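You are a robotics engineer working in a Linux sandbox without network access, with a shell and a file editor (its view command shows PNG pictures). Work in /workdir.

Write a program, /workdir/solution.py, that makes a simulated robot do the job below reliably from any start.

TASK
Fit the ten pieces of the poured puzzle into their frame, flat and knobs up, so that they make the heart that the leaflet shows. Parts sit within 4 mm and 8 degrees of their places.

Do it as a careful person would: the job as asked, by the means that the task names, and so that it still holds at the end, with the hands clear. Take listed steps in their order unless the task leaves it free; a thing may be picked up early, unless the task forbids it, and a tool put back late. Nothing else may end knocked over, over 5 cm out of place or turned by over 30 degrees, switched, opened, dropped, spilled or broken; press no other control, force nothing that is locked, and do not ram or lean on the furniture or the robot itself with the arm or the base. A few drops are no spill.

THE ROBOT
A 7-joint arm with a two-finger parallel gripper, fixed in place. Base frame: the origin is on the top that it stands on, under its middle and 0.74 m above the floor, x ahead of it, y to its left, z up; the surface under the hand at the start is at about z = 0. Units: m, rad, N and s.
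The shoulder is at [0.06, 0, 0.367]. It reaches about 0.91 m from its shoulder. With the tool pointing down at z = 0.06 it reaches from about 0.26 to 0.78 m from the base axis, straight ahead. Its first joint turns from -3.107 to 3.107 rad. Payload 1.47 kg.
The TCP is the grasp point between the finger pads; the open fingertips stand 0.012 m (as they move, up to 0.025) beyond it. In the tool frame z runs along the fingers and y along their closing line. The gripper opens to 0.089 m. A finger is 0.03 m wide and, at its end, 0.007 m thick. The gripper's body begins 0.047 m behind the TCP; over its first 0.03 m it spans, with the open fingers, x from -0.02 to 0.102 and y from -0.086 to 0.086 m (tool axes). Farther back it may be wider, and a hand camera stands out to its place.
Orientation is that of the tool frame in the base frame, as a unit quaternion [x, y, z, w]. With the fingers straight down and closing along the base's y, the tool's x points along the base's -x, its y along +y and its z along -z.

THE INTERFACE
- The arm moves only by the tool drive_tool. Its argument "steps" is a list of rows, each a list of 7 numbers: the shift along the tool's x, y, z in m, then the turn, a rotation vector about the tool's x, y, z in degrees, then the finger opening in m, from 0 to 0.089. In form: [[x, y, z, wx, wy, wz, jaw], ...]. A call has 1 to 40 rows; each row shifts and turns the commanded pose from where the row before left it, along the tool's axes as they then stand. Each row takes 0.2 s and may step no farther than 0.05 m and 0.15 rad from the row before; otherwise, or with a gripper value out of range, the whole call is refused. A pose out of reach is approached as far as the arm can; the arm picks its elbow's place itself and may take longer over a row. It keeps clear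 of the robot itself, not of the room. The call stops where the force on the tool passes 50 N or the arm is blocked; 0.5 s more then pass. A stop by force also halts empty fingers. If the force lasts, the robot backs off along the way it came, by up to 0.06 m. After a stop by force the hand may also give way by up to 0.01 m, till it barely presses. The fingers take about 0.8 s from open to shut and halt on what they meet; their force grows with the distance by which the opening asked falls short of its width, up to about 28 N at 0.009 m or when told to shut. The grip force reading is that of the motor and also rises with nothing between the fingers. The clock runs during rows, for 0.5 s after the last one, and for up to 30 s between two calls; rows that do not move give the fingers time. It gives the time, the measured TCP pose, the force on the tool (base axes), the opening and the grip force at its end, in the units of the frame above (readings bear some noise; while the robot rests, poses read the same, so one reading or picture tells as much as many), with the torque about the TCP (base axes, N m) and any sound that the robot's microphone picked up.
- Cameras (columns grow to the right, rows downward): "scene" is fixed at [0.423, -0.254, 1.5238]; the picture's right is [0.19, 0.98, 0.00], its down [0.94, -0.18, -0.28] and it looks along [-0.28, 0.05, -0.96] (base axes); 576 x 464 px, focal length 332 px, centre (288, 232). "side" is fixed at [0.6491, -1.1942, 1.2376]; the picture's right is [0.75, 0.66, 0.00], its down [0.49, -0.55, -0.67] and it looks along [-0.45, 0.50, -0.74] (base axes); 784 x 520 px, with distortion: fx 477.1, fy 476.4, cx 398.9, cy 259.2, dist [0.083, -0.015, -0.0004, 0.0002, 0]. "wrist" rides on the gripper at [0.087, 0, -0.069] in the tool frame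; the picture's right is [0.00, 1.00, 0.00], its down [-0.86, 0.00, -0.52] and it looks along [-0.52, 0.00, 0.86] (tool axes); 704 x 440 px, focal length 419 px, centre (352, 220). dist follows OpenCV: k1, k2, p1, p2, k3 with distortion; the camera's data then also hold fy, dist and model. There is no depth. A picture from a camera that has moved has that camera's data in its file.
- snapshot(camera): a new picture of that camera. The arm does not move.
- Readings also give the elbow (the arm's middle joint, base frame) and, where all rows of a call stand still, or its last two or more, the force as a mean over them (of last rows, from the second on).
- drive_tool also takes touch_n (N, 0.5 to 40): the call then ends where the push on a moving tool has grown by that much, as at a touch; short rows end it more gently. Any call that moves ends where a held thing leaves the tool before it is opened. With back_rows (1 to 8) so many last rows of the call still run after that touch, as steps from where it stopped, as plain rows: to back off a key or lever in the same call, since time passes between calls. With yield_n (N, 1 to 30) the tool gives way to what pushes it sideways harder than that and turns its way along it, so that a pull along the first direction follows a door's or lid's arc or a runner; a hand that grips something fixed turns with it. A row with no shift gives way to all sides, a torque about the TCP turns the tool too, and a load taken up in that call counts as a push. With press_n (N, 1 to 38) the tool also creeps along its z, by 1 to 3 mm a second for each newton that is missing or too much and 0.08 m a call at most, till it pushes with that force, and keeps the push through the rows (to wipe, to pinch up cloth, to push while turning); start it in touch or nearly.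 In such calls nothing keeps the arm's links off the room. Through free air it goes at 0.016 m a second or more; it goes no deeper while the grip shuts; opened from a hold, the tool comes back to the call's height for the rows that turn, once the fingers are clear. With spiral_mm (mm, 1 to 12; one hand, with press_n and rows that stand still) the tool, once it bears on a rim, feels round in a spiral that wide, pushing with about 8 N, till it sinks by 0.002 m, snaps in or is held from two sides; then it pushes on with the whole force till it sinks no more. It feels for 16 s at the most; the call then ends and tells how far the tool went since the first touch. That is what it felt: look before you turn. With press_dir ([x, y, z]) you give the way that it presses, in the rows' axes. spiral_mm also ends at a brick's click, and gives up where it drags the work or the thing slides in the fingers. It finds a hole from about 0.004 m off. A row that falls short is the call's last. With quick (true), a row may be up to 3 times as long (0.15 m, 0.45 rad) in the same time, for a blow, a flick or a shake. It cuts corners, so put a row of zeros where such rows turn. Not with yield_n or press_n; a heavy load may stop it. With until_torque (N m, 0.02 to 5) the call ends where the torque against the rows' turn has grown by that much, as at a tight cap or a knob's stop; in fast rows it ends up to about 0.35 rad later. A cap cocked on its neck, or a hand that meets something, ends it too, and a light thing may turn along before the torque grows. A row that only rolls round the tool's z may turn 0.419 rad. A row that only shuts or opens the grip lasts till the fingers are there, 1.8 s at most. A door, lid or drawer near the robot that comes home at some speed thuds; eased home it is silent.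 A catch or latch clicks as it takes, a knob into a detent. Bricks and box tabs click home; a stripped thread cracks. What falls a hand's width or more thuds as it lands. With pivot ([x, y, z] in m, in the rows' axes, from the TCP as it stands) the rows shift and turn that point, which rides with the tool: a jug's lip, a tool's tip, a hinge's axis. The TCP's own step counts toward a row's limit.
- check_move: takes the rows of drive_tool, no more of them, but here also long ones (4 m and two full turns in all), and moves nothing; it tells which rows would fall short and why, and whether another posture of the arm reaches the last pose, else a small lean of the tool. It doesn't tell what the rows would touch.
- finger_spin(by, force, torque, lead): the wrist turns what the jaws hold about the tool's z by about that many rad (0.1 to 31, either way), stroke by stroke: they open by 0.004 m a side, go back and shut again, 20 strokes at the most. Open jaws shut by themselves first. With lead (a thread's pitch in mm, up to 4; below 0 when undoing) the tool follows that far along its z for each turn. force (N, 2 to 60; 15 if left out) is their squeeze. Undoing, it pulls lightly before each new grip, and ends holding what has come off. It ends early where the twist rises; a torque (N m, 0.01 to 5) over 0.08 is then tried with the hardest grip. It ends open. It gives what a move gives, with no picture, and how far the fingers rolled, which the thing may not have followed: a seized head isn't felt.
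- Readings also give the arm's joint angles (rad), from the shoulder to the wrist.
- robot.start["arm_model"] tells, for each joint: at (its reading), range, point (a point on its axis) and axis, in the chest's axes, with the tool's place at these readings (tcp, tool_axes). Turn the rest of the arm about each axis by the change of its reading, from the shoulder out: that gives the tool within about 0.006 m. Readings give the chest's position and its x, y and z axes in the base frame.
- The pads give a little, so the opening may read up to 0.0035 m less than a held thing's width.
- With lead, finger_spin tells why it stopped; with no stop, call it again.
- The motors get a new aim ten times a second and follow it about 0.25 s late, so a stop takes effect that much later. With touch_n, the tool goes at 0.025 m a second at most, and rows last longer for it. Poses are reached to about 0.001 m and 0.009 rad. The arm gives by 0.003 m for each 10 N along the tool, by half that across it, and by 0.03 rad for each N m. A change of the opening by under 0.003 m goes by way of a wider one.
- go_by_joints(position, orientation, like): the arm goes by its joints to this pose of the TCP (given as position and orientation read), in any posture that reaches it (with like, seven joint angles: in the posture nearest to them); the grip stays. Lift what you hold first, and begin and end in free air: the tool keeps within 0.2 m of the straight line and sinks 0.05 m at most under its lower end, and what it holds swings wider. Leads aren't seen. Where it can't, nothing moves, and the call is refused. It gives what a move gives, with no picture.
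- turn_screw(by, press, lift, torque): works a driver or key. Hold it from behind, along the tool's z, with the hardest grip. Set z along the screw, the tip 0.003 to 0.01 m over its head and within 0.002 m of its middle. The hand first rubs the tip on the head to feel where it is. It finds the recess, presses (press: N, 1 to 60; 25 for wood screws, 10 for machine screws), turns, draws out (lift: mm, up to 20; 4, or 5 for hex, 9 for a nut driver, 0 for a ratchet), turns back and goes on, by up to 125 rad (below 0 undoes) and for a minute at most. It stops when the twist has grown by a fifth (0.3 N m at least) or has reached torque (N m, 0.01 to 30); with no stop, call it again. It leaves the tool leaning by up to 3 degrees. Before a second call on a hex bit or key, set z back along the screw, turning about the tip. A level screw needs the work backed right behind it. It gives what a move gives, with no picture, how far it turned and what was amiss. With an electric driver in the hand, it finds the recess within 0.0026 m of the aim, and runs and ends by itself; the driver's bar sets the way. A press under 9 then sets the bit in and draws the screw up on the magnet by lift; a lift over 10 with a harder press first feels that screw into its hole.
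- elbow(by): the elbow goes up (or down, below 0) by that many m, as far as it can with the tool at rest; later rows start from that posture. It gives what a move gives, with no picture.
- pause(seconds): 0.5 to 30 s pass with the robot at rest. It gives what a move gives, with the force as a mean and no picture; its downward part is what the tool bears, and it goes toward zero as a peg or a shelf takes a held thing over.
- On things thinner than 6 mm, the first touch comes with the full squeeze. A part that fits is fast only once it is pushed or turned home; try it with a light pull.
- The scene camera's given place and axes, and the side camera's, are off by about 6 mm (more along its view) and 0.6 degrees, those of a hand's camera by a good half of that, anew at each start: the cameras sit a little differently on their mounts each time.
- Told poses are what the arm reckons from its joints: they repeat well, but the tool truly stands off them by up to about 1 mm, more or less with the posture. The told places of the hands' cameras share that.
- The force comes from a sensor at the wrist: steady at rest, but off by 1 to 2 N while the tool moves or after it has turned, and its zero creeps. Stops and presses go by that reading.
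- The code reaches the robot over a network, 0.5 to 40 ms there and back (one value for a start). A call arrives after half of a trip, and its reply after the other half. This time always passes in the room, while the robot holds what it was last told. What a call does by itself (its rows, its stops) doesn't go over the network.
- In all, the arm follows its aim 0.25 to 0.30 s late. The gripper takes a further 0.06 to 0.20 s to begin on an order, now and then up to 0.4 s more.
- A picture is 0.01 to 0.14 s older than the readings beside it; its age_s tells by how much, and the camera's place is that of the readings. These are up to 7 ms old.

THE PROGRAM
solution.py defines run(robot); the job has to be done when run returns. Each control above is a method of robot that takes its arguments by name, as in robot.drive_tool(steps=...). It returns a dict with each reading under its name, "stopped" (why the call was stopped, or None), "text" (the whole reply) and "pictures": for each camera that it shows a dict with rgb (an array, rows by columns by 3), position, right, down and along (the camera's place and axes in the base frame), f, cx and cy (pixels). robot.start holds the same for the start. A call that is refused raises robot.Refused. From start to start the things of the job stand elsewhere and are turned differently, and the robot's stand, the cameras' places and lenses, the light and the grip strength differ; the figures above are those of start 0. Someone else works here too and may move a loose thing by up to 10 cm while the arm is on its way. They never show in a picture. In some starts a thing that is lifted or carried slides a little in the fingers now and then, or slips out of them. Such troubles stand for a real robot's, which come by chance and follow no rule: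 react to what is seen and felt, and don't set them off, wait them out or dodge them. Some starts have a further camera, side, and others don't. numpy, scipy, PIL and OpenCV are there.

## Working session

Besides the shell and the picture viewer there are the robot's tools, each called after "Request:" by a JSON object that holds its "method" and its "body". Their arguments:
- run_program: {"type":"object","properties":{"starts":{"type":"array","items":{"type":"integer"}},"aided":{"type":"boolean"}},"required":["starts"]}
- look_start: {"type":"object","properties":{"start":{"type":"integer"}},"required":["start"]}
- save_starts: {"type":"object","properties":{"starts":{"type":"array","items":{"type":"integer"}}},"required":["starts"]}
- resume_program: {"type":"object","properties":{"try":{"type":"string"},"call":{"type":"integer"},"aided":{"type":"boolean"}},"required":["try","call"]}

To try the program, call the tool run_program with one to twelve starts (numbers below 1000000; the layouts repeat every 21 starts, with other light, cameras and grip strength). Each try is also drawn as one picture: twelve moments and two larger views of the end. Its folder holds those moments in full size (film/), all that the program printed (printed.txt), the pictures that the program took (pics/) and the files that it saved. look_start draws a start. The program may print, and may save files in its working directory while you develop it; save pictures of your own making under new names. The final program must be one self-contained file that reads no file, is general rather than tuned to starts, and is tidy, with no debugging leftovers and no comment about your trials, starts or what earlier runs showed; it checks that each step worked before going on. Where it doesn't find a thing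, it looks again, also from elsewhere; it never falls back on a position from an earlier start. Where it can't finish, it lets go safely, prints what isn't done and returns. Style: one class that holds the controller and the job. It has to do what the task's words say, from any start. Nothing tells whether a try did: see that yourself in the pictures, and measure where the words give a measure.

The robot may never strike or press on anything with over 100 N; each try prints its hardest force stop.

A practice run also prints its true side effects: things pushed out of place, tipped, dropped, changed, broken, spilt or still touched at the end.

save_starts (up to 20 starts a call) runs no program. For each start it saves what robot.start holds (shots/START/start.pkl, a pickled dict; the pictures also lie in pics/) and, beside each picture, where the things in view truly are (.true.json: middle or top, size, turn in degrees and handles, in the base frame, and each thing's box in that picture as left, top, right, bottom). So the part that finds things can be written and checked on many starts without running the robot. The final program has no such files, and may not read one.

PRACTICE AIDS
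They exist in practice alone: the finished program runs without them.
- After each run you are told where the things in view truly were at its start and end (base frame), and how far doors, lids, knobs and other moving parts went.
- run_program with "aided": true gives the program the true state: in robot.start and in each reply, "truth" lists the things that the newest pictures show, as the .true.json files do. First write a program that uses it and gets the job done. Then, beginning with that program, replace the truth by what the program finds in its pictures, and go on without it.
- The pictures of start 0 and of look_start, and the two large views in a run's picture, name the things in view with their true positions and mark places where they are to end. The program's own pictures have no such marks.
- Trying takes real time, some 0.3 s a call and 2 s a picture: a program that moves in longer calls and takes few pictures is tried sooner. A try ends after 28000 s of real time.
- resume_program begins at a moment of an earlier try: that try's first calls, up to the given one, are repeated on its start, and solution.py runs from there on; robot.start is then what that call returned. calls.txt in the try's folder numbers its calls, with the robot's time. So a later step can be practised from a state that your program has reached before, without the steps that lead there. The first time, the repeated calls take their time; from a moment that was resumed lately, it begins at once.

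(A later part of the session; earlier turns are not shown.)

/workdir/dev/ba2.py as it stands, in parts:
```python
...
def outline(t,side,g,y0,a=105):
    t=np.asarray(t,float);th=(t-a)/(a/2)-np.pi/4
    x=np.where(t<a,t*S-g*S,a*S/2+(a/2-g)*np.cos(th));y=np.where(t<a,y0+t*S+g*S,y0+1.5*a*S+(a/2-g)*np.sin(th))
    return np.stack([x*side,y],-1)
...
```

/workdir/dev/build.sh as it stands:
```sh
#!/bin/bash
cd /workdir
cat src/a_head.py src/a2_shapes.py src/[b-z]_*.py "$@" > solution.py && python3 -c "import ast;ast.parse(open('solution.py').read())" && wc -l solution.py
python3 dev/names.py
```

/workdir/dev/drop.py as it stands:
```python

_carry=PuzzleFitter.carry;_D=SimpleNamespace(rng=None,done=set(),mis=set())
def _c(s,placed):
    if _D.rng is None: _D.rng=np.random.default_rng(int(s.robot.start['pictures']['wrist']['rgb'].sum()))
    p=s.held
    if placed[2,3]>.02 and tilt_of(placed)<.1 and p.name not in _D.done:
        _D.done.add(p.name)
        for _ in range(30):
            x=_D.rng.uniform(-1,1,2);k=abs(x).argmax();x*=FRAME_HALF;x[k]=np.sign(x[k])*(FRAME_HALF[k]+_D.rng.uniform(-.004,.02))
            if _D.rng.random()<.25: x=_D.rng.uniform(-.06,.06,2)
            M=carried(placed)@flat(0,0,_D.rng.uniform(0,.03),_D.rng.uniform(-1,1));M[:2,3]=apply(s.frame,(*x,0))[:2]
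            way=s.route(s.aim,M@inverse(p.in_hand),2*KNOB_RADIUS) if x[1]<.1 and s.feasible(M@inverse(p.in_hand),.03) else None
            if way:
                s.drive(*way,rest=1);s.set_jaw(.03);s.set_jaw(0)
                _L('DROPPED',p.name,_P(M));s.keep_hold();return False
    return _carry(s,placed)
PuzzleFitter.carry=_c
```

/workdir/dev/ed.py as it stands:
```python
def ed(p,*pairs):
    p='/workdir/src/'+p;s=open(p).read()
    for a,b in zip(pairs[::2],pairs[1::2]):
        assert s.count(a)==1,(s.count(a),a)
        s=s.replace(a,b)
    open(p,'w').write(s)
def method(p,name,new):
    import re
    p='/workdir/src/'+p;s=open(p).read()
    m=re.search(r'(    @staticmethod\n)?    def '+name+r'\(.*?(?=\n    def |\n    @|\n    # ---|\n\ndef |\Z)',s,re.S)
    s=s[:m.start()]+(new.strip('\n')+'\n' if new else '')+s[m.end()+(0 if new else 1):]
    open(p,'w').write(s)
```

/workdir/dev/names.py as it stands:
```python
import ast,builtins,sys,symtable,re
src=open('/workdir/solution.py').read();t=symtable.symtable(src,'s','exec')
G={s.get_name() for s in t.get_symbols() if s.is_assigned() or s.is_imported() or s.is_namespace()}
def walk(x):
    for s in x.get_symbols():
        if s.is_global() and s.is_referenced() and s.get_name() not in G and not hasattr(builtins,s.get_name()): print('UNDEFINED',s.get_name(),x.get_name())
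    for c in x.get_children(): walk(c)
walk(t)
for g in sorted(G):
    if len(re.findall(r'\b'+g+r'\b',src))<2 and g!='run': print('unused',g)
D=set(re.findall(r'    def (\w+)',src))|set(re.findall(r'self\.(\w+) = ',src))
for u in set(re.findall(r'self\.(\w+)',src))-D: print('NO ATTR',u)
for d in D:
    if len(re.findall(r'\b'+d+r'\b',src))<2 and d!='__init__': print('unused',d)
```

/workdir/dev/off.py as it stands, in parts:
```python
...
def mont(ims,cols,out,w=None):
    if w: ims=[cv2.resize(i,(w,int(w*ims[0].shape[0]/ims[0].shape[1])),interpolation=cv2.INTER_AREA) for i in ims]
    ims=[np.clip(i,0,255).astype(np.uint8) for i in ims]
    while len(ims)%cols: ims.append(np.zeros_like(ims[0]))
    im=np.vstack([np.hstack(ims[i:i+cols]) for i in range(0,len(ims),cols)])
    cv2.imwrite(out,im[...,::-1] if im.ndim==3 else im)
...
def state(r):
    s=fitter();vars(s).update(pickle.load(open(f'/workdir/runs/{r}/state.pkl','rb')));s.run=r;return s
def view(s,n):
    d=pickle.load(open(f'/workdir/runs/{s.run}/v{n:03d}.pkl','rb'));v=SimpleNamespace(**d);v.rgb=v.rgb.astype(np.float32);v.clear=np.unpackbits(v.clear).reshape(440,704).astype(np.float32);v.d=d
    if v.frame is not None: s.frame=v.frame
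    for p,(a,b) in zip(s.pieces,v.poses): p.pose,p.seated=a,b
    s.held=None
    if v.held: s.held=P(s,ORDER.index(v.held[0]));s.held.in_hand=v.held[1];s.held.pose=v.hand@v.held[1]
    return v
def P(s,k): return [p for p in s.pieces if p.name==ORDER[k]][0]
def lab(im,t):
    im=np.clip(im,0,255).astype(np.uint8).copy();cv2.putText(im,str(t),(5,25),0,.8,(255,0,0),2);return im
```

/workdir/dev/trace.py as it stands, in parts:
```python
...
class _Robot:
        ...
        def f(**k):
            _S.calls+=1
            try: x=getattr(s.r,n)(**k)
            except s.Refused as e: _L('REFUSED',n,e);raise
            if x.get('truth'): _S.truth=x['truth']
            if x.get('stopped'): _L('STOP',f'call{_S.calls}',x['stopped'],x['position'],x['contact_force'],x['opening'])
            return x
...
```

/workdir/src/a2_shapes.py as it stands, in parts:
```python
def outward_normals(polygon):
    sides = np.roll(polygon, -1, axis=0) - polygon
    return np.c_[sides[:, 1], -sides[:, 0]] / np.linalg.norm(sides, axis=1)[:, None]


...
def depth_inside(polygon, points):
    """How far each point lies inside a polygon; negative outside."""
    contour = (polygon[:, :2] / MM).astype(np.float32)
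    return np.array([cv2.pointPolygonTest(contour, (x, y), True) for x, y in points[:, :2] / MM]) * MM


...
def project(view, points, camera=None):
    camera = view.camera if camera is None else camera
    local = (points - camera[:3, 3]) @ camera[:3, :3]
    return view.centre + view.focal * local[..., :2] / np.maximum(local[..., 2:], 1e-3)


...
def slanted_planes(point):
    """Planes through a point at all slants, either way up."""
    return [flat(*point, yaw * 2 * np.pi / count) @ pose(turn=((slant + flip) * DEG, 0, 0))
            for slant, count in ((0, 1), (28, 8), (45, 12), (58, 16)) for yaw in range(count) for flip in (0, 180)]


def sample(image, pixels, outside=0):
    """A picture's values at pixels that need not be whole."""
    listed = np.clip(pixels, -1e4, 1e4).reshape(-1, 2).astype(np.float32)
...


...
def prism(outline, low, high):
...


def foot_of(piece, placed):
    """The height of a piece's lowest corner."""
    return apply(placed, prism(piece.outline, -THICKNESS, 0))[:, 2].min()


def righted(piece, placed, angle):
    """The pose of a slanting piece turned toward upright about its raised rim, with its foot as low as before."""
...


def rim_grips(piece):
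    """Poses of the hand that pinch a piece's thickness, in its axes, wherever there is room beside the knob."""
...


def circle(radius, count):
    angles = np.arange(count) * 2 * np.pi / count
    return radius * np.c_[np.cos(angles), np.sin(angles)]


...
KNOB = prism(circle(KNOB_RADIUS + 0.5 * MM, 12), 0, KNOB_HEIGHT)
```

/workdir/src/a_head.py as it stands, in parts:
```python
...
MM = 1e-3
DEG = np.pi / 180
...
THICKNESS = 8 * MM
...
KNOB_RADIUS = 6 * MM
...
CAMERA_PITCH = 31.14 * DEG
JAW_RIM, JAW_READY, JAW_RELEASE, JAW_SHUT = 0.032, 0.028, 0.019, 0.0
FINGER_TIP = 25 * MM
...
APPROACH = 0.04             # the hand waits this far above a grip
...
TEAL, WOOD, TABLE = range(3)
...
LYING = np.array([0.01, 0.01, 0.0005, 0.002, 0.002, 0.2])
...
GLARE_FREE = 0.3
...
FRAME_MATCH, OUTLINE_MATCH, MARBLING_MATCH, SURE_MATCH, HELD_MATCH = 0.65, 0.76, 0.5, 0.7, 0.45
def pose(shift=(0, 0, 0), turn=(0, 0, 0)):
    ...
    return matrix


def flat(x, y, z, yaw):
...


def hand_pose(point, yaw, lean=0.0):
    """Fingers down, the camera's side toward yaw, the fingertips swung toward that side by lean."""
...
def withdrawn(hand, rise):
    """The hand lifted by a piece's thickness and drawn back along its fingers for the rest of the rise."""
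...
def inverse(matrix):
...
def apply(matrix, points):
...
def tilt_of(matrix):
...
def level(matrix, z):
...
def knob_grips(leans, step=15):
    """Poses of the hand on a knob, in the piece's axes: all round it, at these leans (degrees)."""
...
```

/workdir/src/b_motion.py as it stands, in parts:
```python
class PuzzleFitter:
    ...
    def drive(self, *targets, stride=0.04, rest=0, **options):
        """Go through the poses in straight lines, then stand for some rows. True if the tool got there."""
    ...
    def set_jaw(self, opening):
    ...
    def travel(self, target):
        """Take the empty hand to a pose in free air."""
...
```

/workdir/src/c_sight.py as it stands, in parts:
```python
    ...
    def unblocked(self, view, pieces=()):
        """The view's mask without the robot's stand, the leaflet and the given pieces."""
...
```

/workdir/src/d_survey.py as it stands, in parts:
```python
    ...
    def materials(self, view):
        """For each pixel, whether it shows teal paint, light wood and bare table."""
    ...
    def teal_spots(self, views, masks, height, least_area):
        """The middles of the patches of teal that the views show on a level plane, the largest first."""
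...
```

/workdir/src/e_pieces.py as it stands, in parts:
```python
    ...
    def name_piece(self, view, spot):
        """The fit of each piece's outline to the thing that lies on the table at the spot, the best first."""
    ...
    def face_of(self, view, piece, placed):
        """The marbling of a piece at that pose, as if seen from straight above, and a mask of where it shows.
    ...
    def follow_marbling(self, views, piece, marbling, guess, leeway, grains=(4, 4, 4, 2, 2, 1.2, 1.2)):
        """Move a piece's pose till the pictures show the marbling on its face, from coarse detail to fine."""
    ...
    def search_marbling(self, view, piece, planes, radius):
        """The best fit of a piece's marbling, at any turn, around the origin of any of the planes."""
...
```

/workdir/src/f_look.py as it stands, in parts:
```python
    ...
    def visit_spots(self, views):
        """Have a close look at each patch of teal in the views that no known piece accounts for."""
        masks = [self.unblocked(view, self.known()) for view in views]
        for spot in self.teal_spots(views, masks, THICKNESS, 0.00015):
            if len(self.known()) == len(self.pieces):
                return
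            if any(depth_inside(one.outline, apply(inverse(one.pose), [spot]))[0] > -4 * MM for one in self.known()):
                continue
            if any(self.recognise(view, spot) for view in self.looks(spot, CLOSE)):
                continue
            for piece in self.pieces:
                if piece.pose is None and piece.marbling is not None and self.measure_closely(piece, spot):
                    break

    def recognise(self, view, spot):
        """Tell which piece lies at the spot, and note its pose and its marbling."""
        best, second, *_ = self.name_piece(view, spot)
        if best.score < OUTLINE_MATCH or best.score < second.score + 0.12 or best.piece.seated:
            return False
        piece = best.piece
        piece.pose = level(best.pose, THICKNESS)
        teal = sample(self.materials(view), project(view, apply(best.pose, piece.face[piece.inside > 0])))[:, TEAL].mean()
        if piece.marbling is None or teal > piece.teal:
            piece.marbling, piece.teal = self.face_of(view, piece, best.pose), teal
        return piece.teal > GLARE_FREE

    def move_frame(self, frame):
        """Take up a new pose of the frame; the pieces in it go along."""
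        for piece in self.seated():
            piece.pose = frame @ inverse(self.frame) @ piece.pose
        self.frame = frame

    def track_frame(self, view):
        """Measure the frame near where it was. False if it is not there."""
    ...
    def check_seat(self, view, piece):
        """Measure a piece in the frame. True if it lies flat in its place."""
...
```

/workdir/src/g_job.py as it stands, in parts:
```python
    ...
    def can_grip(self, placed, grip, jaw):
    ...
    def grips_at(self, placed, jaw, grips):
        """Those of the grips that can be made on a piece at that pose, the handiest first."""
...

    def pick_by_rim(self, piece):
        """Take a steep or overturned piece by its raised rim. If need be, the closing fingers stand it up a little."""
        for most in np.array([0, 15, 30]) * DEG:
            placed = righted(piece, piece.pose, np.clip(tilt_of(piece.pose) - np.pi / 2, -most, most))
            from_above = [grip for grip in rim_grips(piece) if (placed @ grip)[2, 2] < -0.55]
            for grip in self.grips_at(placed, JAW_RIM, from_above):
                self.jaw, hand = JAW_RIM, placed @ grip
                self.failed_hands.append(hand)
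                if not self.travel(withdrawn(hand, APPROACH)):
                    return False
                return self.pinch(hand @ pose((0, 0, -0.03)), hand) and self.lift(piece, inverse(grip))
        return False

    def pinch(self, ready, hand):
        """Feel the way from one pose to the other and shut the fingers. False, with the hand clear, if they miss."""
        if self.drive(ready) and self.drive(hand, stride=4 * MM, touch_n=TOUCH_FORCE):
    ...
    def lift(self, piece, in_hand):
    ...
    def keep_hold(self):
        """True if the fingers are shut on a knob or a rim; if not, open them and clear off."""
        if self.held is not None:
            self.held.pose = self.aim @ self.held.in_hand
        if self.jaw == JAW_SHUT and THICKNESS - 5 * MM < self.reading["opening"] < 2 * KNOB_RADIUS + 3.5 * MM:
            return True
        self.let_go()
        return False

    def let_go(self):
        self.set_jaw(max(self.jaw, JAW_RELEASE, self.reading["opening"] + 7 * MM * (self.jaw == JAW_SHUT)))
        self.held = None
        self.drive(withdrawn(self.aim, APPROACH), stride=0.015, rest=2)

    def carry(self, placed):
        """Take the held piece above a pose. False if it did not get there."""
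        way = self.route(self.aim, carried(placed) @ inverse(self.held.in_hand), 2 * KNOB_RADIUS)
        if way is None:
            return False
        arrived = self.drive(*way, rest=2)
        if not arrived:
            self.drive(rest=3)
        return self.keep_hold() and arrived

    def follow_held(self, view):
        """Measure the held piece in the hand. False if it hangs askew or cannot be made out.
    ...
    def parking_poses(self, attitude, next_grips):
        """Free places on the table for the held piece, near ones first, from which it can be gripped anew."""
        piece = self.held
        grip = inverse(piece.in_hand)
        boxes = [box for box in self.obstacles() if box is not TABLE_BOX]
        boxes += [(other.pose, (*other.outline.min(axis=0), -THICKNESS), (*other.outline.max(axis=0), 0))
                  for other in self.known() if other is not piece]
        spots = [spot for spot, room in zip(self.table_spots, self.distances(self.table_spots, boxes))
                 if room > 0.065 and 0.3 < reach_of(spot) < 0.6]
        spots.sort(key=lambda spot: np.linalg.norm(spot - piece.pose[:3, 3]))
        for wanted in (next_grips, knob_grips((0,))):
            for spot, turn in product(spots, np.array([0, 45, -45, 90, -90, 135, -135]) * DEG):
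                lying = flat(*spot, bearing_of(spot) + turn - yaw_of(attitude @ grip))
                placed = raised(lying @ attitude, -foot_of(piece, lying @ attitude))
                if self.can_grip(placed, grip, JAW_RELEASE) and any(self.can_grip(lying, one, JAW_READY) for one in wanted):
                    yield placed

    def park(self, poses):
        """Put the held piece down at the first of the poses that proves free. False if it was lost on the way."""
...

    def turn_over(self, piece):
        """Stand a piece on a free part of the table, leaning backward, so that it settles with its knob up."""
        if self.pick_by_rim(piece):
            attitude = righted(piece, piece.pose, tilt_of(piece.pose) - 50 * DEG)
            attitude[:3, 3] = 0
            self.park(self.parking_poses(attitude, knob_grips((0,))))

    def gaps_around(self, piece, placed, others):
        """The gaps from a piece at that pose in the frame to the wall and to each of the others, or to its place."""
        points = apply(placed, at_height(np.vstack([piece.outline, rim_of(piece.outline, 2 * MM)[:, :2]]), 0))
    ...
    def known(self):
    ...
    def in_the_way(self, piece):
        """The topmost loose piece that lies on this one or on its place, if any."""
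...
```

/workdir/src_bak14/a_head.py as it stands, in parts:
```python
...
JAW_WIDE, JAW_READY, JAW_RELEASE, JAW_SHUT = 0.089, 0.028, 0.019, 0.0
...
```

View /workdir/v/m1.png

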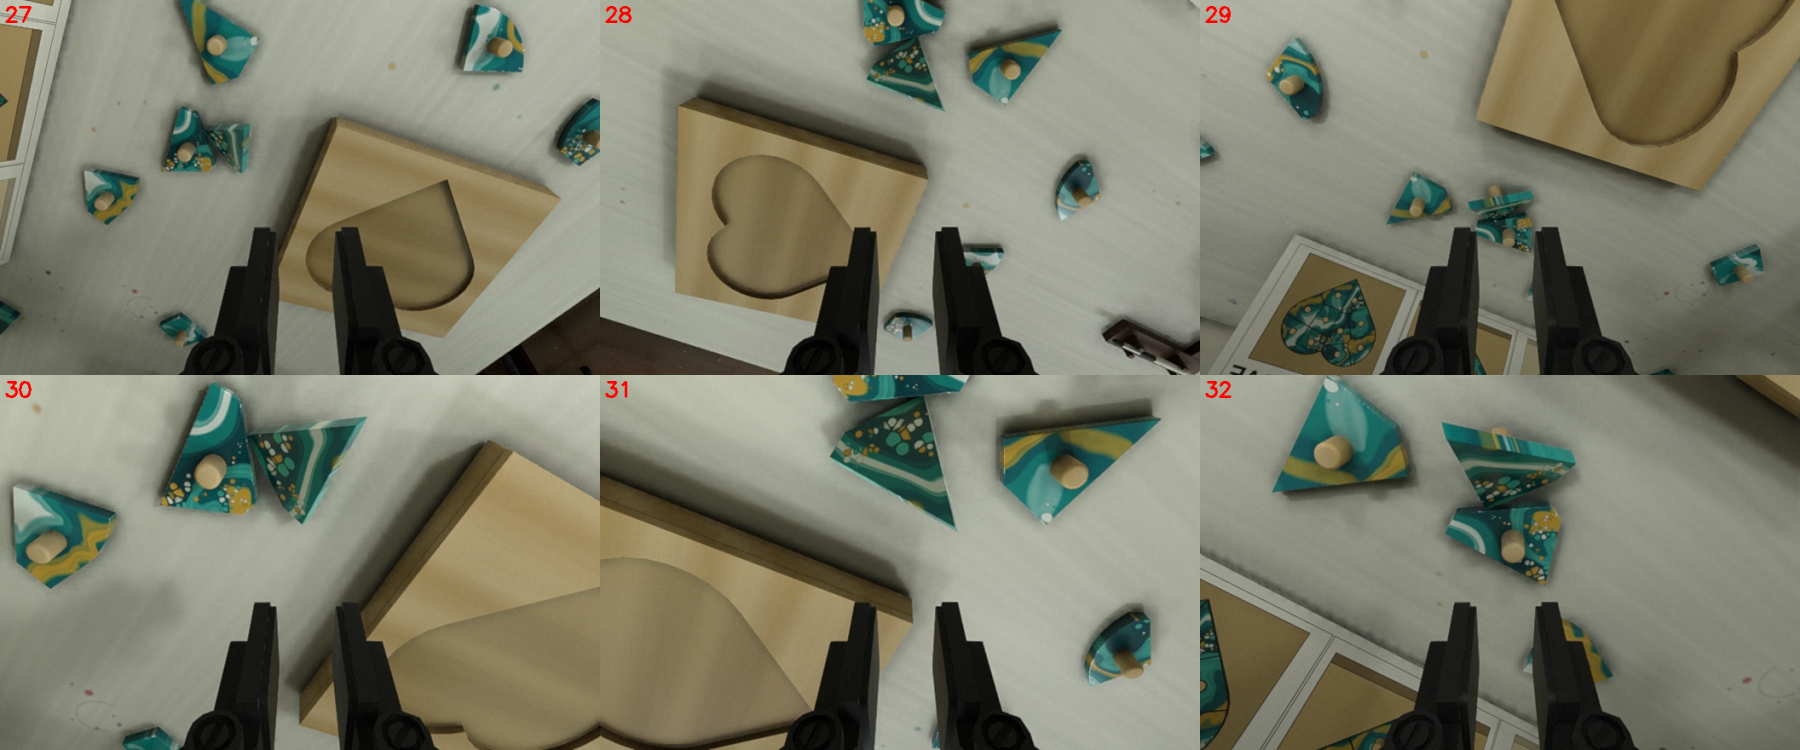

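```bash
cd /workdir && cat > /tmp/e1.py <<'EOF'
exec(open('/workdir/dev/ed.py').read())
ed('a2_shapes.py','''def circle(radius''','''def width_grips(piece):
    """Poses of the hand that span a piece from behind, between a side and the corner across from it."""
    grips = []
    for normal in outward_normals(piece.outline):
        along = piece.outline @ normal
        corner, width = piece.outline[along.argmin()], np.ptp(along)
        if width < JAW_WIDE - 12 * MM and depth_inside(piece.outline, corner + width * normal[None])[0] > -0.1 * MM:
            middle = flat(*corner + width / 2 * normal, -THICKNESS / 2, np.arctan2(normal[1], normal[0]))
            grips += [middle @ flat(0, 0, 0, side * np.pi / 2) @ pose(turn=(0, lean * DEG, 0))
                      @ pose((0, 0, 7 * MM - FINGER_TIP)) for side, lean in product((-1, 1), (0, -20, -40))]
    return grips


def circle(radius''',
'''    """The height of a piece's lowest corner."""
    return apply(placed, prism(piece.outline, -THICKNESS, 0))[:, 2].min()''','''    """The height of a piece's lowest point."""
    return apply(placed, np.vstack([prism(piece.outline, -THICKNESS, 0), KNOB]))[:, 2].min()''')
ed('a_head.py','JAW_RIM, JAW_READY, JAW_RELEASE, JAW_SHUT = 0.032','JAW_WIDE, JAW_RIM, JAW_READY, JAW_RELEASE, JAW_SHUT = 0.068, 0.032')
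method('g_job.py','pick_by_rim','''
    def pick_by_rim(self, piece):
        """Take a steep or overturned piece by its raised rim, which the fingers may stand up a little as they shut,
        or else across its width."""
        for most, jaw, grips in ((0, JAW_RIM, rim_grips), (15, JAW_RIM, rim_grips),
                                 (0, JAW_WIDE, width_grips), (30, JAW_RIM, rim_grips)):
            placed = righted(piece, piece.pose, np.clip(tilt_of(piece.pose) - np.pi / 2, -most * DEG, most * DEG))
            from_above = [grip for grip in grips(piece) if (placed @ grip)[2, 2] < -0.65]
            for grip in self.grips_at(placed, jaw, from_above):
                self.jaw, hand = jaw, placed @ grip
                self.failed_hands.append(hand)
                return (self.travel(withdrawn(hand, APPROACH)) and self.pinch(hand @ pose((0, 0, -0.03)), hand)
                        and self.lift(piece, inverse(grip)))
        return False
''')
method('g_job.py','turn_over','''
    def turn_over(self, piece):
        """Set a piece on a free part of the table, turned as far toward knob up as the hand can lean."""
        if self.pick_by_rim(piece):
            leans = np.array([(40, 0, 0), (-40, 0, 0), (0, 45, 0)]) * DEG
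            attitude = min((hand_pose((0, 0, 0), 0) @ pose(turn=lean) @ piece.in_hand for lean in leans), key=tilt_of)
            attitude[:3, 3] = 0
            self.park(self.parking_poses(attitude, knob_grips((0,))))
''')
ed('g_job.py','''THICKNESS - 5 * MM < self.reading["opening"] < 2 * KNOB_RADIUS + 3.5 * MM''','''self.reading["opening"] > 3 * MM''',
'shut on a knob or a rim;','shut on something;',
'inverse(self.held.in_hand), 2 * KNOB_RADIUS)','inverse(self.held.in_hand), self.reading["opening"])',
'''        grip = inverse(piece.in_hand)
        boxes''','''        grip, jaw = inverse(piece.in_hand), self.released_jaw()
        boxes''','if self.can_grip(placed, grip, JAW_RELEASE) and any','if self.can_grip(placed, grip, jaw) and any',
'''    def let_go(self):
        self.set_jaw(max(self.jaw, JAW_RELEASE, self.reading["opening"] + 7 * MM * (self.jaw == JAW_SHUT)))
''','''    def released_jaw(self):
        return max(JAW_RELEASE, self.reading["opening"] + 7 * MM) if self.jaw == JAW_SHUT else self.jaw

    def let_go(self):
        self.set_jaw(self.released_jaw())
''',
'''        self.drive(withdrawn(self.aim, APPROACH), stride=0.015, rest=2)
''','''        self.drive(withdrawn(self.aim, APPROACH), stride=0.015, rest=2)
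        self.jaw = min(self.jaw, JAW_READY)
''')
method('f_look.py','recognise','''
    def recognise(self, view, spot):
        """Tell which piece lies at the spot, and note its pose and, at first sight, its marbling."""
        best, second, *_ = self.name_piece(view, spot)
        piece = best.piece
        if best.score < OUTLINE_MATCH or best.score < second.score + 0.12 or piece.seated:
            return False
        if piece.teal < GLARE_FREE and not piece.tries:
            pixels = project(view, apply(best.pose, piece.face[piece.inside > 0]))
            teal = sample(self.materials(view), pixels)[:, TEAL].mean()
            if teal >= piece.teal:
                piece.marbling, piece.teal = self.face_of(view, piece, best.pose), teal
        elif piece.marbling is None:
            piece.marbling = self.face_of(view, piece, best.pose)
        elif self.follow_marbling([view], piece, piece.marbling, best.pose, LYING).score < MARBLING_MATCH:
            return False
        piece.pose = level(best.pose, THICKNESS)
        return piece.teal > GLARE_FREE
''')
ed('f_look.py','''        if piece.teal < GLARE_FREE and not piece.tries:''','''        if piece.teal < GLARE_FREE:''','''        elif piece.marbling is None:
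            piece.marbling = self.face_of(view, piece, best.pose)
''','')
EOF
python3 /tmp/e1.py; dev/build.sh dev/trace.py dev/drop.py; cat > /tmp/t4.py <<'EOF'
exec(open('/workdir/dev/off.py').read())
for r in (2,5,8):
    s=state(f'017_start{r}');v=view(s,33);print([t for t in v.truth if t.get('tilt') and 'piece' in t['name']])
    p=P(s,3);x=s.teal_spots([v],[s.unblocked(v,s.known())],.02,.00015)[0];f=s.search_marbling(v,p,slanted_planes(x),.03);print(f.score,f.pose[:3,3]*1e3,tilt_of(f.pose)/DEG)
print([(len(rim_grips(p)),len(width_grips(p)),round(p.teal,2)) for p in s.pieces])
p=s.pieces[0]
for g in width_grips(p)[:3]+rim_grips(p)[:2]: print([round(tilt_of(hand_pose((0,0,0),0)@pose(turn=l)@inverse(g))/DEG) for l in np.array([(40, 0, 0), (-40, 0, 0), (0, 45, 0)]) * DEG])
EOF
python3 /tmp/t4.py
```

```text
1557 solution.py
unused _ft
unused _in
unused __getattr__
[{'name': 'puzzle piece', 'centre': [0.445, 0.302, 0.012], 'size': [0.045, 0.07, 0.024], 'yaw': -88.0, 'tilt': 137, 'foot_top_z': [-0.025, 0.049]}]
0.9284975056872793 [438.53 295.96  13.6 ] 137.66599687347536
[{'name': 'puzzle piece', 'centre': [0.33, 0.184, 0.012], 'size': [0.045, 0.07, 0.024], 'yaw': 95.0, 'tilt': 180, 'foot_top_z': [0.0, 0.024]}]
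0.9674340051555164 [334.7  190.91  16.54] 179.4183376131244
[{'name': 'puzzle piece', 'centre': [0.523, -0.084, 0.004], 'size': [0.045, 0.07, 0.024], 'yaw': -156.0, 'tilt': 129, 'foot_top_z': [-0.035, 0.044]}]
0.9781968383954034 [520.11 -83.09  14.07] 129.156041150106
[(32, 12, np.float32(0.67)), (32, 12, np.float32(0.67)), (48, 18, np.float32(0.9)), (44, 24, np.float32(0.45)), (38, 18, np.float32(0.67)), (30, 12, np.float32(0.69)), (44, 30, np.float32(0.42)), (32, 48, np.float32(0.52)), (30, 24, np.float32(0.76)), (48, 30, np.float32(0.72))]
[140, 140, 135]
[136, 136, 115]
[126, 126, 95]
[130, 50, 90]
[50, 130, 90]
```

```bash
cd /workdir && sed -i 's/product((-1, 1), (0, -20, -40))/product((-1, 1), (0, -20))/' src/a2_shapes.py; sed -i "s/and g!='run'/and g!='run' and g[0]!='_'/; s/d!='__init__'/d[0]!='_'/" dev/names.py; dev/build.sh dev/trace.py dev/drop.py; rm -rf runs/017*/pics runs/01[2-5]*/pics
```

```text
1557 solution.py
```

Request:
{"method": "run_program", "body": {"starts": [8,2,5], "aided": true}}

```text
start 8: the program ran to its end; ended at 2547 s after 1056 calls; force stops 0; side effects: none; picture: runs/018_start8/film.png
truly, at the start (base frame, m): puzzle frame middle [0.424, 0.002, 0.013], turned -40.0 degrees; puzzle piece middle [0.742, -0.143, 0.012], turned 143.0 degrees; puzzle piece middle [0.493, -0.205, 0.012], turned -119.0 degrees; puzzle piece middle [0.297, -0.15, 0.012], turned -12.0 degrees; puzzle piece middle [0.261, 0.296, 0.012], turned -106.0 degrees; puzzle piece middle [0.225, 0.085, 0.012], turned -81.0 degrees; puzzle piece middle [0.375, 0.325, 0.012], turned -113.0 degrees; puzzle piece middle [0.656, -0.049, 0.012], turned -77.0 degrees; puzzle piece middle [0.415, -0.288, 0.012], turned 149.0 degrees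; puzzle piece middle [0.312, 0.204, 0.012], turned 14.0 degrees; puzzle piece middle [0.657, -0.215, 0.012], turned 128.0 degrees
truly, at the end (base frame, m): puzzle frame middle [0.424, 0.002, 0.013], turned -40.0 degrees; puzzle piece middle [0.396, 0.069, 0.032], turned -40.0 degrees; puzzle piece middle [0.433, 0.064, 0.032], turned -40.0 degrees; puzzle piece middle [0.418, 0.027, 0.032], turned -40.0 degrees; puzzle piece middle [0.529, -0.081, 0.004], turned -174.0 degrees; puzzle piece middle [0.379, 0.026, 0.032], turned -40.0 degrees; puzzle piece middle [0.444, -0.008, 0.032], turned -40.0 degrees; puzzle piece middle [0.409, -0.057, 0.032], turned -40.0 degrees; puzzle piece middle [0.475, 0.023, 0.032], turned -39.0 degrees; puzzle piece middle [0.467, -0.043, 0.032], turned -40.0 degrees; puzzle piece middle [0.505, -0.005, 0.032], turned -40.0 degrees; puzzle leaflet middle [0.628, 0.204, 0.133], turned -45.0 degrees
Not in place: left tip.
clock 2546.5 calls 1056 pics 327 cpu 764 tries [10, 3, 4, 3, 3, 3, 5, 3, 2, 3]

start 2: the program ran to its end; ended at 2700 s after 1128 calls; force stops 0; side effects: none; picture: runs/018_start2/film.png
truly, at the start (base frame, m): puzzle frame middle [0.417, 0.101, 0.013], turned 102.0 degrees; puzzle piece middle [0.719, 0.395, 0.012], turned 101.0 degrees; puzzle piece middle [0.639, 0.283, 0.012], turned 125.0 degrees; puzzle piece middle [0.409, 0.322, 0.012], turned 95.0 degrees; puzzle piece middle [0.149, 0.351, 0.012], turned -11.0 degrees; puzzle piece middle [0.073, 0.454, 0.012], turned -143.0 degrees; puzzle piece middle [0.162, 0.242, 0.012], turned 154.0 degrees; puzzle piece middle [0.496, 0.348, 0.012], turned 180.0 degrees; puzzle piece middle [0.597, 0.029, 0.012], turned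 -3.0 degrees; puzzle piece middle [0.318, 0.372, 0.012], turned -65.0 degrees; puzzle piece middle [0.612, 0.157, 0.012], turned -52.0 degrees; puzzle leaflet middle [0.389, 0.542, 0.133], turned -1.0 degrees
truly, at the end (base frame, m): puzzle frame middle [0.417, 0.101, 0.013], turned 102.0 degrees; puzzle piece middle [0.398, 0.03, 0.032], turned 101.0 degrees; puzzle piece middle [0.372, 0.058, 0.032], turned 101.0 degrees; puzzle piece middle [0.407, 0.077, 0.032], turned 103.0 degrees; puzzle piece middle [0.475, 0.091, 0.032], turned 101.0 degrees; puzzle piece middle [0.439, 0.054, 0.032], turned 102.0 degrees; puzzle piece middle [0.408, 0.12, 0.032], turned 102.0 degrees; puzzle piece middle [0.465, 0.137, 0.032], turned 101.0 degrees; puzzle piece middle [0.364, 0.114, 0.032], turned 102.0 degrees; puzzle piece middle [0.411, 0.163, 0.032], turned 101.0 degrees; puzzle piece middle [0.358, 0.155, 0.032], turned 102.0 degrees
Not in place: left flank.
clock 2700.3 calls 1128 pics 372 cpu 831 tries [2, 4, 10, 3, 3, 3, 3, 4, 3, 2]

start 5: the program ran to its end; ended at 2373 s after 961 calls; force stops 0; side effects: none; picture: runs/018_start5/film.png
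truly, at the start (base frame, m): puzzle frame middle [0.394, 0.343, 0.013], turned 3.0 degrees; puzzle piece middle [0.742, 0.402, 0.012], turned -13.0 degrees; puzzle piece middle [0.568, 0.346, 0.012], turned -147.0 degrees; puzzle piece middle [0.265, 0.142, 0.012], turned 42.0 degrees; puzzle piece middle [0.208, 0.401, 0.012], turned -80.0 degrees; puzzle piece middle [0.407, 0.165, 0.012], turned -113.0 degrees; puzzle piece middle [0.089, 0.356, 0.012], turned 135.0 degrees; puzzle piece middle [0.741, 0.142, 0.012], turned 6.0 degrees; puzzle piece middle [0.624, 0.259, 0.012], turned 98.0 degrees; puzzle piece middle [0.094, 0.492, 0.012], turned -163.0 degrees; puzzle piece middle [0.658, 0.408, 0.012], turned 86.0 degrees
truly, at the end (base frame, m): puzzle frame middle [0.408, 0.344, 0.013], turned 10.0 degrees; puzzle piece middle [0.293, 0.274, 0.011], turned 152.0 degrees; puzzle piece middle [0.366, 0.391, 0.032], turned 11.0 degrees; puzzle piece middle [0.384, 0.354, 0.032], turned 11.0 degrees; puzzle piece middle [0.395, 0.286, 0.032], turned 10.0 degrees; puzzle piece middle [0.361, 0.323, 0.032], turned 10.0 degrees; puzzle piece middle [0.427, 0.352, 0.032], turned 10.0 degrees; puzzle piece middle [0.443, 0.294, 0.032], turned 10.0 degrees; puzzle piece middle [0.422, 0.398, 0.032], turned 11.0 degrees; puzzle piece middle [0.471, 0.349, 0.032], turned 10.0 degrees; puzzle piece middle [0.463, 0.402, 0.032], turned 11.0 degrees
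Not in place: left outer lobe.
clock 2373.4 calls 961 pics 307 cpu 751 tries [3, 3, 4, 4, 3, 3, 10, 4, 2, 3]
```

```bash
cd /workdir; cat > dev/drops.sh <<'EOF'
for f in runs/$1*/log.txt; do echo "== $f"; grep -E "DROPPED|^ *locate ->|pick_by_rim ->|pick -> False|park ->|STOP|SHORT|NO ROUTE|REFUSED|check_seat.*False|in_the_way.*-> <|hover -> False|follow_held.*False" $f | grep -v "as much as" | sed -E 's/^ +//; s/None //; s/ +/ /g' | cut -c1-${2:-110} | uniq -c | sed -E 's/^ +1 //'; done
EOF
bash dev/drops.sh 018 | grep -v "^park -> True"
```

```text
== runs/018_start2/log.txt
STOP call77 stopped in row 19: the held thing left the tool; the commanded pose is now the measured one [0.253
DROPPED left tip (464.4 242.7 72.3 y111.0 t0.0)
locate -> (228.0 354.3 8.0 y-76.2 t0.0) true [0.221, 0.359, 0.012] t0
DROPPED right tip (471.0 88.2 84.7 y99.5 t0.1)
locate -> (469.9 48.5 40.3 y-105.1 t129.5) true [0.475, 0.038, 0.043] t130
pick_by_rim -> True 
locate -> (522.4 -45.3 6.7 y83.4 t7.9) true [0.531, -0.04, 0.012] t0
DROPPED left flank (527.5 1.3 70.9 y157.5 t0.1)
locate -> (497.4 -97.7 14.9 y137.7 t135.3) true [0.497, -0.096, 0.011] t136
pick_by_rim -> True 
locate -> (517.3 -70.8 8.0 y-141.9 t0.0) true [0.517, -0.07, 0.012] t0
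DROPPED right flank (407.2 120.2 95.4 y116.2 t0.1)
locate -> (404.9 119.0 31.0 y120.0 t9.9) true [0.406, 0.123, 0.036] t9
DROPPED right middle (491.4 -2.9 78.1 y58.9 t0.1)
locate -> (473.7 -54.9 12.4 y-13.8 t130.6) true [0.477, -0.056, 0.013] t131
pick_by_rim -> True 
locate -> (521.4 -44.8 8.0 y71.6 t0.0) true [0.521, -0.044, 0.012] t0
DROPPED left middle (349.8 207.4 89.4 y154.6 t0.1)
locate -> (341.1 221.1 22.2 y150.7 t27.7) true [0.345, 0.22, 0.028] t29
STOP call427 stopped in row 7: the held thing left the tool; the commanded pose is now the measured one [0.337
pick -> False 
locate -> (333.4 228.3 8.0 y155.4 t0.0) true [0.338, 0.225, 0.012] t0
DROPPED left outer lobe (454.7 229.1 66.9 y119.9 t0.1)
locate -> (439.5 332.3 8.0 y113.4 t0.0) true [0.438, 0.334, 0.012] t0
pick -> False 
locate -> (607.0 159.0 8.0 y-57.8 t0.0) true [0.61, 0.159, 0.012] t0
DROPPED right outer lobe (380.8 208.8 88.9 y127.8 t0.1)
locate -> (283.2 267.7 12.9 y76.4 t133.4) true [0.288, 0.268, 0.014] t133
pick_by_rim -> True 
locate -> (351.0 289.5 8.0 y57.6 t0.0) true [0.349, 0.292, 0.012] t0
DROPPED left inner lobe (454.2 -9.3 88.8 y65.5 t0.1)
locate -> (482.7 -50.2 12.4 y-89.2 t128.3) true [0.487, -0.05, 0.014] t128
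pick_by_rim -> True 
locate -> (537.9 -72.4 8.0 y6.6 t0.0) true [0.537, -0.076, 0.012] t0
DROPPED right inner lobe (440.4 81.7 80.1 y102.5 t0.1)
locate -> (435.8 86.0 34.0 y103.3 t0.0) true [0.435, 0.085, 0.04] t0
check_seat #200 <p4> -> False [-0.63 -0.69 -0.33 -0.42 -0.38 3.24] ['0.92/t1.2', '0.42/t0.1']
check_seat #201 <p4> -> False [-0.63 -0.69 -0.33 -0.42 -0.38 3.24] ['0.83/t1.1', '0.34/t0.0']
check_seat #202 <p4> -> False [-0.63 -0.69 -0.33 -0.42 -0.38 3.24] ['0.34/t0.0', '0.45/t0.1']
      8 locate -> None true [0.439, 0.055, 0.032] t0
== runs/018_start5/log.txt
DROPPED left tip (368.5 223.9 71.4 y5.3 t0.0)
locate -> (347.7 217.4 14.3 y-28.1 t128.8) true [0.347, 0.22, 0.004] t129
pick_by_rim -> True 
locate -> (356.9 73.6 8.0 y58.1 t0.0) true [0.358, 0.065, 0.012] t0
DROPPED right tip (402.8 357.2 82.4 y-8.5 t0.1)
locate -> (400.2 358.2 31.0 y-4.8 t8.2) true [0.406, 0.35, 0.036] t8
DROPPED left flank (510.0 358.4 67.8 y-0.3 t0.1)
locate -> (557.8 388.2 15.5 y-154.3 t145.8) true [0.556, 0.388, 0.012] t146
pick_by_rim -> False 
locate -> (563.0 388.8 16.2 y-147.7 t144.6) true [0.562, 0.389, 0.012] t145
pick_by_rim -> True 
locate -> (418.2 146.7 8.0 y-97.3 t0.0) true [0.418, 0.148, 0.012] t0
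DROPPED right flank (270.9 403.9 77.2 y35.5 t0.1)
locate -> (202.6 430.3 14.2 y-143.4 t135.2) true [0.201, 0.424, 0.014] t135
NO ROUTE (413.7 362.0 212.7 y45.7 t180.0) (173.9 384.2 80.8 y142.4 t134.4)
pick_by_rim -> False 
locate -> (202.6 430.1 13.6 y-143.3 t135.3) true [0.201, 0.424, 0.014] t135
pick_by_rim -> True 
locate -> (169.7 403.1 8.0 y173.7 t0.0) true [0.167, 0.408, 0.012] t0
DROPPED right middle (411.8 238.5 74.4 y53.4 t0.1)
locate -> (429.5 148.6 13.6 y-25.9 t131.6) true [0.428, 0.149, 0.01] t132
pick_by_rim -> True 
locate -> (383.4 108.7 8.0 y136.4 t0.0) true [0.382, 0.11, 0.012] t0
DROPPED left middle (292.2 291.7 86.5 y-32.6 t0.1)
locate -> (245.2 294.4 14.6 y174.3 t129.1) true [0.247, 0.297, 0.008] t129
pick_by_rim -> True 
locate -> (231.4 334.2 8.0 y-67.6 t0.0) true [0.229, 0.34, 0.012] t0
STOP call569 stopped in row 10: the held thing left the tool; the commanded pose is now the measured one [0.61
park -> False 
locate -> (618.8 159.2 8.0 y-27.6 t0.0) true [0.622, 0.159, 0.012] t0
DROPPED left outer lobe (303.0 279.1 95.0 y35.0 t0.1)
locate -> (294.5 271.6 15.8 y152.8 t143.2) true [0.295, 0.275, 0.011] t143
pick_by_rim -> False 
locate -> (294.2 271.7 16.0 y152.7 t143.0) true [0.295, 0.275, 0.011] t143
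pick_by_rim -> False 
locate -> (294.4 271.9 16.2 y152.7 t143.0) true [0.295, 0.275, 0.011] t143
pick_by_rim -> False 
locate -> (294.3 271.9 15.6 y152.7 t143.2) true [0.295, 0.275, 0.011] t143
pick_by_rim -> False 
locate -> (294.4 271.6 15.0 y152.9 t143.4) true [0.295, 0.275, 0.011] t143
pick_by_rim -> False 
locate -> (294.2 271.7 15.3 y152.7 t143.2) true [0.295, 0.275, 0.011] t143
pick_by_rim -> False 
locate -> (294.3 271.8 15.8 y152.8 t143.1) true [0.295, 0.275, 0.011] t143
pick_by_rim -> False 
locate -> (294.4 271.6 15.1 y152.9 t143.3) true [0.295, 0.275, 0.011] t143
pick_by_rim -> False 
locate -> (294.4 271.8 15.6 y152.7 t143.1) true [0.295, 0.275, 0.011] t143
DROPPED right outer lobe (314.2 242.5 70.7 y-30.5 t0.1)
locate -> (308.5 207.3 20.0 y-53.1 t53.0) true [0.308, 0.206, 0.025] t53
DROPPED left inner lobe (432.8 225.5 79.7 y-17.4 t0.1)
locate -> (370.9 129.7 8.0 y-81.0 t0.0) true [0.368, 0.13, 0.012] t0
DROPPED right inner lobe (433.5 314.5 68.4 y-17.5 t0.1)
locate -> (424.0 322.3 43.6 y-16.8 t24.9) true [0.423, 0.325, 0.047] t24
check_seat #294 <p6> -> False [-0. -1.45 -0.7 -0.3 -0.29 3.66] ['0.56/t2.4', '0.46/t0.1']
check_seat #295 <p6> -> False [-0. -1.45 -0.7 -0.3 -0.29 3.66] ['0.84/t0.6', '0.33/t0.1']
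== runs/018_start8/log.txt
DROPPED left tip (527.3 -74.3 66.9 y-86.0 t0.0)
locate -> (526.1 -79.3 14.6 y-173.8 t129.0) true [0.529, -0.081, 0.004] t129
pick_by_rim -> False 
locate -> (526.1 -79.3 14.8 y-173.8 t128.9) true [0.529, -0.081, 0.004] t129
pick_by_rim -> False 
locate -> (526.0 -79.4 13.3 y-174.0 t129.2) true [0.529, -0.081, 0.004] t129
pick_by_rim -> False 
locate -> (525.9 -79.2 14.4 y-173.8 t129.0) true [0.529, -0.081, 0.004] t129
pick_by_rim -> False 
locate -> (526.1 -79.2 14.3 y-173.8 t129.0) true [0.529, -0.081, 0.004] t129
pick_by_rim -> False 
locate -> (526.1 -79.1 14.6 y-173.8 t128.9) true [0.529, -0.081, 0.004] t129
pick_by_rim -> False 
locate -> (526.0 -79.5 13.8 y-173.9 t129.1) true [0.529, -0.081, 0.004] t129
pick_by_rim -> False 
locate -> (526.2 -79.4 14.2 y-173.9 t129.0) true [0.529, -0.081, 0.004] t129
pick_by_rim -> False 
locate -> (525.9 -79.2 13.9 y-174.0 t129.2) true [0.529, -0.081, 0.004] t129
pick_by_rim -> False 
locate -> (526.1 -79.2 14.7 y-173.8 t129.0) true [0.529, -0.081, 0.004] t129
DROPPED right tip (539.5 -34.1 71.9 y-83.4 t0.0)
locate -> (568.6 -39.3 19.0 y-128.1 t30.0) true [0.56, -0.042, 0.027] t30
      2 park -> True 
DROPPED left flank (298.6 -56.7 87.1 y-73.5 t0.0)
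locate -> (296.7 -53.0 21.8 y-71.5 t37.3) true [0.295, -0.054, 0.026] t37
DROPPED right flank (368.5 -98.4 69.8 y-25.2 t0.0)
locate -> (296.5 -101.4 14.4 y-103.7 t133.3) true [0.298, -0.102, 0.008] t133
pick_by_rim -> True 
locate -> (300.6 -323.3 8.0 y59.6 t0.0) true [0.306, -0.323, 0.012] t0
DROPPED right middle (362.2 101.6 71.2 y-31.4 t0.0)
locate -> (305.2 112.4 15.8 y104.4 t142.1) true [0.307, 0.115, 0.012] t142
pick_by_rim -> True 
locate -> (314.8 164.9 8.0 y33.0 t0.0) true [0.317, 0.166, 0.012] t0
DROPPED left middle (323.1 80.7 91.9 y-58.9 t0.0)
locate -> (245.8 75.1 13.2 y-150.9 t124.8) true [0.252, 0.078, 0.015] t125
pick_by_rim -> True 
locate -> (324.6 150.9 8.0 y121.2 t0.0) true [0.328, 0.146, 0.012] t0
DROPPED left outer lobe (517.7 -58.3 85.6 y-2.9 t0.1)
locate -> (495.2 -29.4 39.2 y130.2 t115.8) true [0.491, -0.028, 0.039] t116
pick_by_rim -> False 
locate -> None true [0.49, -0.028, 0.039] t115
locate -> (494.9 -29.5 39.2 y130.0 t115.3) true [0.49, -0.028, 0.039] t115
pick_by_rim -> True 
locate -> (617.7 -111.6 8.0 y-72.0 t0.0) true [0.62, -0.115, 0.012] t0
DROPPED right outer lobe (389.2 -39.2 95.7 y-8.4 t0.1)
locate -> (382.3 -29.4 37.6 y6.3 t35.6) true [0.381, -0.026, 0.041] t35
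DROPPED left inner lobe (362.1 -21.5 70.3 y-30.6 t0.1)
locate -> (367.1 -18.9 34.0 y-36.8 t0.0) true [0.365, -0.021, 0.039] t3
DROPPED right inner lobe (413.6 77.7 83.2 y14.9 t0.1)
locate -> (397.3 121.2 41.1 y61.5 t135.3) true [0.396, 0.123, 0.038] t135
pick_by_rim -> True 
locate -> (346.8 170.2 8.0 y2.7 t0.0) true [0.347, 0.17, 0.012] t0
```

```bash
cd /workdir && grep "check_seat.*<p4>" runs/018_start2/log.txt | cut -c1-130 | awk 'NR%3==0'; sed -n '/check_seat #202 <p4>/,$p' runs/018_start2/log.txt | head -40 | cut -c1-200 | sed -E 's/\[\(.*\.\.([0-9]+)\]/[\1]/'; grep -n "find_frame" runs/018_start5/log.txt | cut -c1-150; cat > /tmp/t5.py <<'EOF'
exec(open('/workdir/dev/off.py').read())
import re
s=state('018_start2');ims=[lab(view(s,n).rgb,n) for n in (191,200,203)]
print([round(float(p.teal),2) for p in s.pieces])
for r,pat in (('018_start8','locate -> None \(526.1 -79.3 14.6'),('018_start5','locate -> None \(294.5 271.6')):
    L=open(f'runs/{r}/log.txt').read();i=re.search(pat,L).start();n=int(re.findall(r'#(\d+)',L[:i])[-1]);print(r,n)
    ims.append(lab(view(state(r),n+1).rgb,r))
N=len(glob.glob('runs/018_start2/v*.pkl'));ims.append(lab(view(s,N-1).rgb,'end'))
mont(ims,3,'v/m1.png',600)
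EOF
python3 /tmp/t5.py 2>&1 | tail -3
```

```text
  check_seat #87 <p4> -> True [-0.53 -0.68 -0.33 -0.82 -0.65  3.03] ['0.71/t0.1', '0.71/t1.0']
  check_seat #110 <p4> -> True [-0.59 -0.6  -0.45 -1.03 -0.53  3.78] ['0.71/t0.1', '0.71/t1.1']
  check_seat #127 <p4> -> True [-0.59 -0.53 -0.48 -1.   -0.6   3.38] ['0.71/t0.1', '0.71/t1.1']
  check_seat #142 <p4> -> True [-0.6  -0.57 -0.46 -0.99 -0.8   5.55] ['0.71/t0.1', '0.71/t1.1']
  check_seat #165 <p4> -> True [-0.58 -0.64 -0.22 -0.41 -0.6   4.58] ['0.72/t0.1', '0.72/t0.7']
  check_seat #185 <p4> -> True [-0.56 -0.65 -0.32 -0.68 -0.73  4.39] ['0.73/t0.1', '0.73/t1.0']
  check_seat #200 <p4> -> False [-0.63 -0.69 -0.33 -0.42 -0.38  3.24] ['0.92/t1.2', '0.42/t0.1']
  check_seat #202 <p4> -> False [-0.63 -0.69 -0.33 -0.42 -0.38  3.24] ['0.34/t0.0', '0.45/t0.1']
  locate <p4> @call703
    search_marbling #203 <p4> [3] 0.1500 -> (440.0 55.1 31.8 y103.1 t7.7)s=0.37 
    search_marbling #204 <p4> [3] 0.1500 -> (436.9 50.5 18.5 y106.5 t11.4)s=0.24 
    search_marbling #205 <p4> [3] 0.1500 -> (438.9 55.8 26.3 y103.8 t4.0)s=0.41 
    visit_spots [#203 #204..3] @call709
      name_piece #206 [439.4   47.79   8.  ] -> [<p1>(415.9 49.8 8.0 y-53.1 t0.0)s=0.75 <p1>(463.9 70.8 8.0 y-170.8 t0.0)s=0.75..12] 
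      name_piece #207 [439.4   47.79   8.  ] -> [<p9>(412.9 71.7 8.0 y-179.2 t0.0)s=1.23 <p1>(413.0 72.7 7.9 y142.1 t0.0)s=1.19..12] 
      name_piece #208 [439.4   47.79   8.  ] -> [<p1>(427.7 56.4 8.0 y139.2 t0.0)s=1.20 <p5>(429.3 55.6 8.0 y59.4 t0.0)s=1.18..12] 
      measure_closely <p4> [439.4   47.79   8.  ] @call716
        search_marbling #209 <p4> [3] 0.0300 -> (439.4 55.7 32.3 y102.7 t9.1)s=0.43 
        search_marbling #209 <p4> [77] 0.0300 -> (444.4 70.2 44.8 y163.8 t28.5)s=0.18 
        search_marbling #210 <p4> [3] 0.0300 -> (437.6 55.1 28.6 y103.8 t9.9)s=0.40 
        search_marbling #210 <p4> [77] 0.0300 -> (437.4 55.4 29.6 y104.3 t11.7)s=0.40 
        search_marbling #211 <p4> [3] 0.0300 -> (439.0 55.6 27.7 y102.7 t10.0)s=0.45 
        search_marbling #211 <p4> [77] 0.0300 -> (438.3 53.1 37.2 y104.9 t29.1)s=0.35 
        search_marbling #212 <p4> [3] 0.0300 -> (439.0 54.6 24.4 y101.9 t4.0)s=0.40 
        search_marbling #212 <p4> [77] 0.0300 -> (433.7 54.4 19.8 y-172.6 t58.0)s=0.22 
      measure_closely -> False None true [0.439, 0.055, 0.032] t0
    visit_spots -> None 
    visit_spots [#213 #214..11] @call753
      name_piece #224 [440.22  50.93   8.  ] -> [<p1>(416.4 49.3 8.0 y-52.8 t0.0)s=0.68 <p1>(465.1 77.4 8.0 y58.7 t0.0)s=0.65..12] 
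      name_piece #225 [440.22  50.93   8.  ] -> [<p1>(415.4 75.8 8.0 y136.8 t0.0)s=1.18 <p1>(418.7 75.7 8.0 y104.7 t0.0)s=1.13..12] 
      name_piece #226 [440.22  50.93   8.  ] -> [<p0>(435.5 58.2 8.0 y-73.6 t0.0)s=1.18 <p1>(426.1 58.4 8.1 y140.6 t0.0)s=1.18..12] 
      measure_closely <p4> [440.22  50.93   8.  ] @call761
        search_marbling #227 <p4> [3] 0.0300 -> (439.4 55.8 32.3 y102.9 t9.2)s=0.43 
        search_marbling #227 <p4> [77] 0.0300 -> (407.0 66.4 53.5 y-5.9 t45.7)s=0.19 
        search_marbling #228 <p4> [3] 0.0300 -> (437.9 55.3 28.0 y103.4 t6.6)s=0.40 
        search_marbling #228 <p4> [77] 0.0300 -> (437.3 56.1 30.2 y104.9 t12.0)s=0.38 
        search_marbling #229 <p4> [3] 0.0300 -> (439.3 55.5 27.0 y102.5 t3.1)s=0.45 
        search_marbling #229 <p4> [77] 0.0300 -> (438.6 53.1 37.5 y104.8 t28.2)s=0.35 
        search_marbling #230 <p4> [3] 0.0300 -> (439.5 54.4 22.0 y101.7 t11.4)s=0.38 
        search_marbling #230 <p4> [77] 0.0300 -> (437.4 63.8 52.1 y132.0 t47.6)s=0.26 
      measure_closely -> False None true [0.439, 0.055, 0.032] t0
    visit_spots -> None 
  locate -> None None true [0.439, 0.055, 0.032] t0
inspect -> None 
locate <p4> @call770
  visit_spots [#231 #232..11] @call799
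    name_piece #242 [440.35  53.49   8.  ] -> [<p1>(416.2 48.7 8.0 y-52.4 t0.0)s=0.56 <p9>(466.1 78.5 8.0 y102.8 t0.0)s=0.56..12] 
3:  find_frame [#0 #1..11] -> (398.3 344.7 26.0 y3.5 t0.0) 
473:  find_frame [#135] -> (407.9 343.0 26.0 y10.3 t0.0) 
[0.64, 0.66, 0.9, 0.46, 0.67, 0.67, 0.42, 0.53, 0.76, 0.73]
018_start8 34
018_start5 178
```

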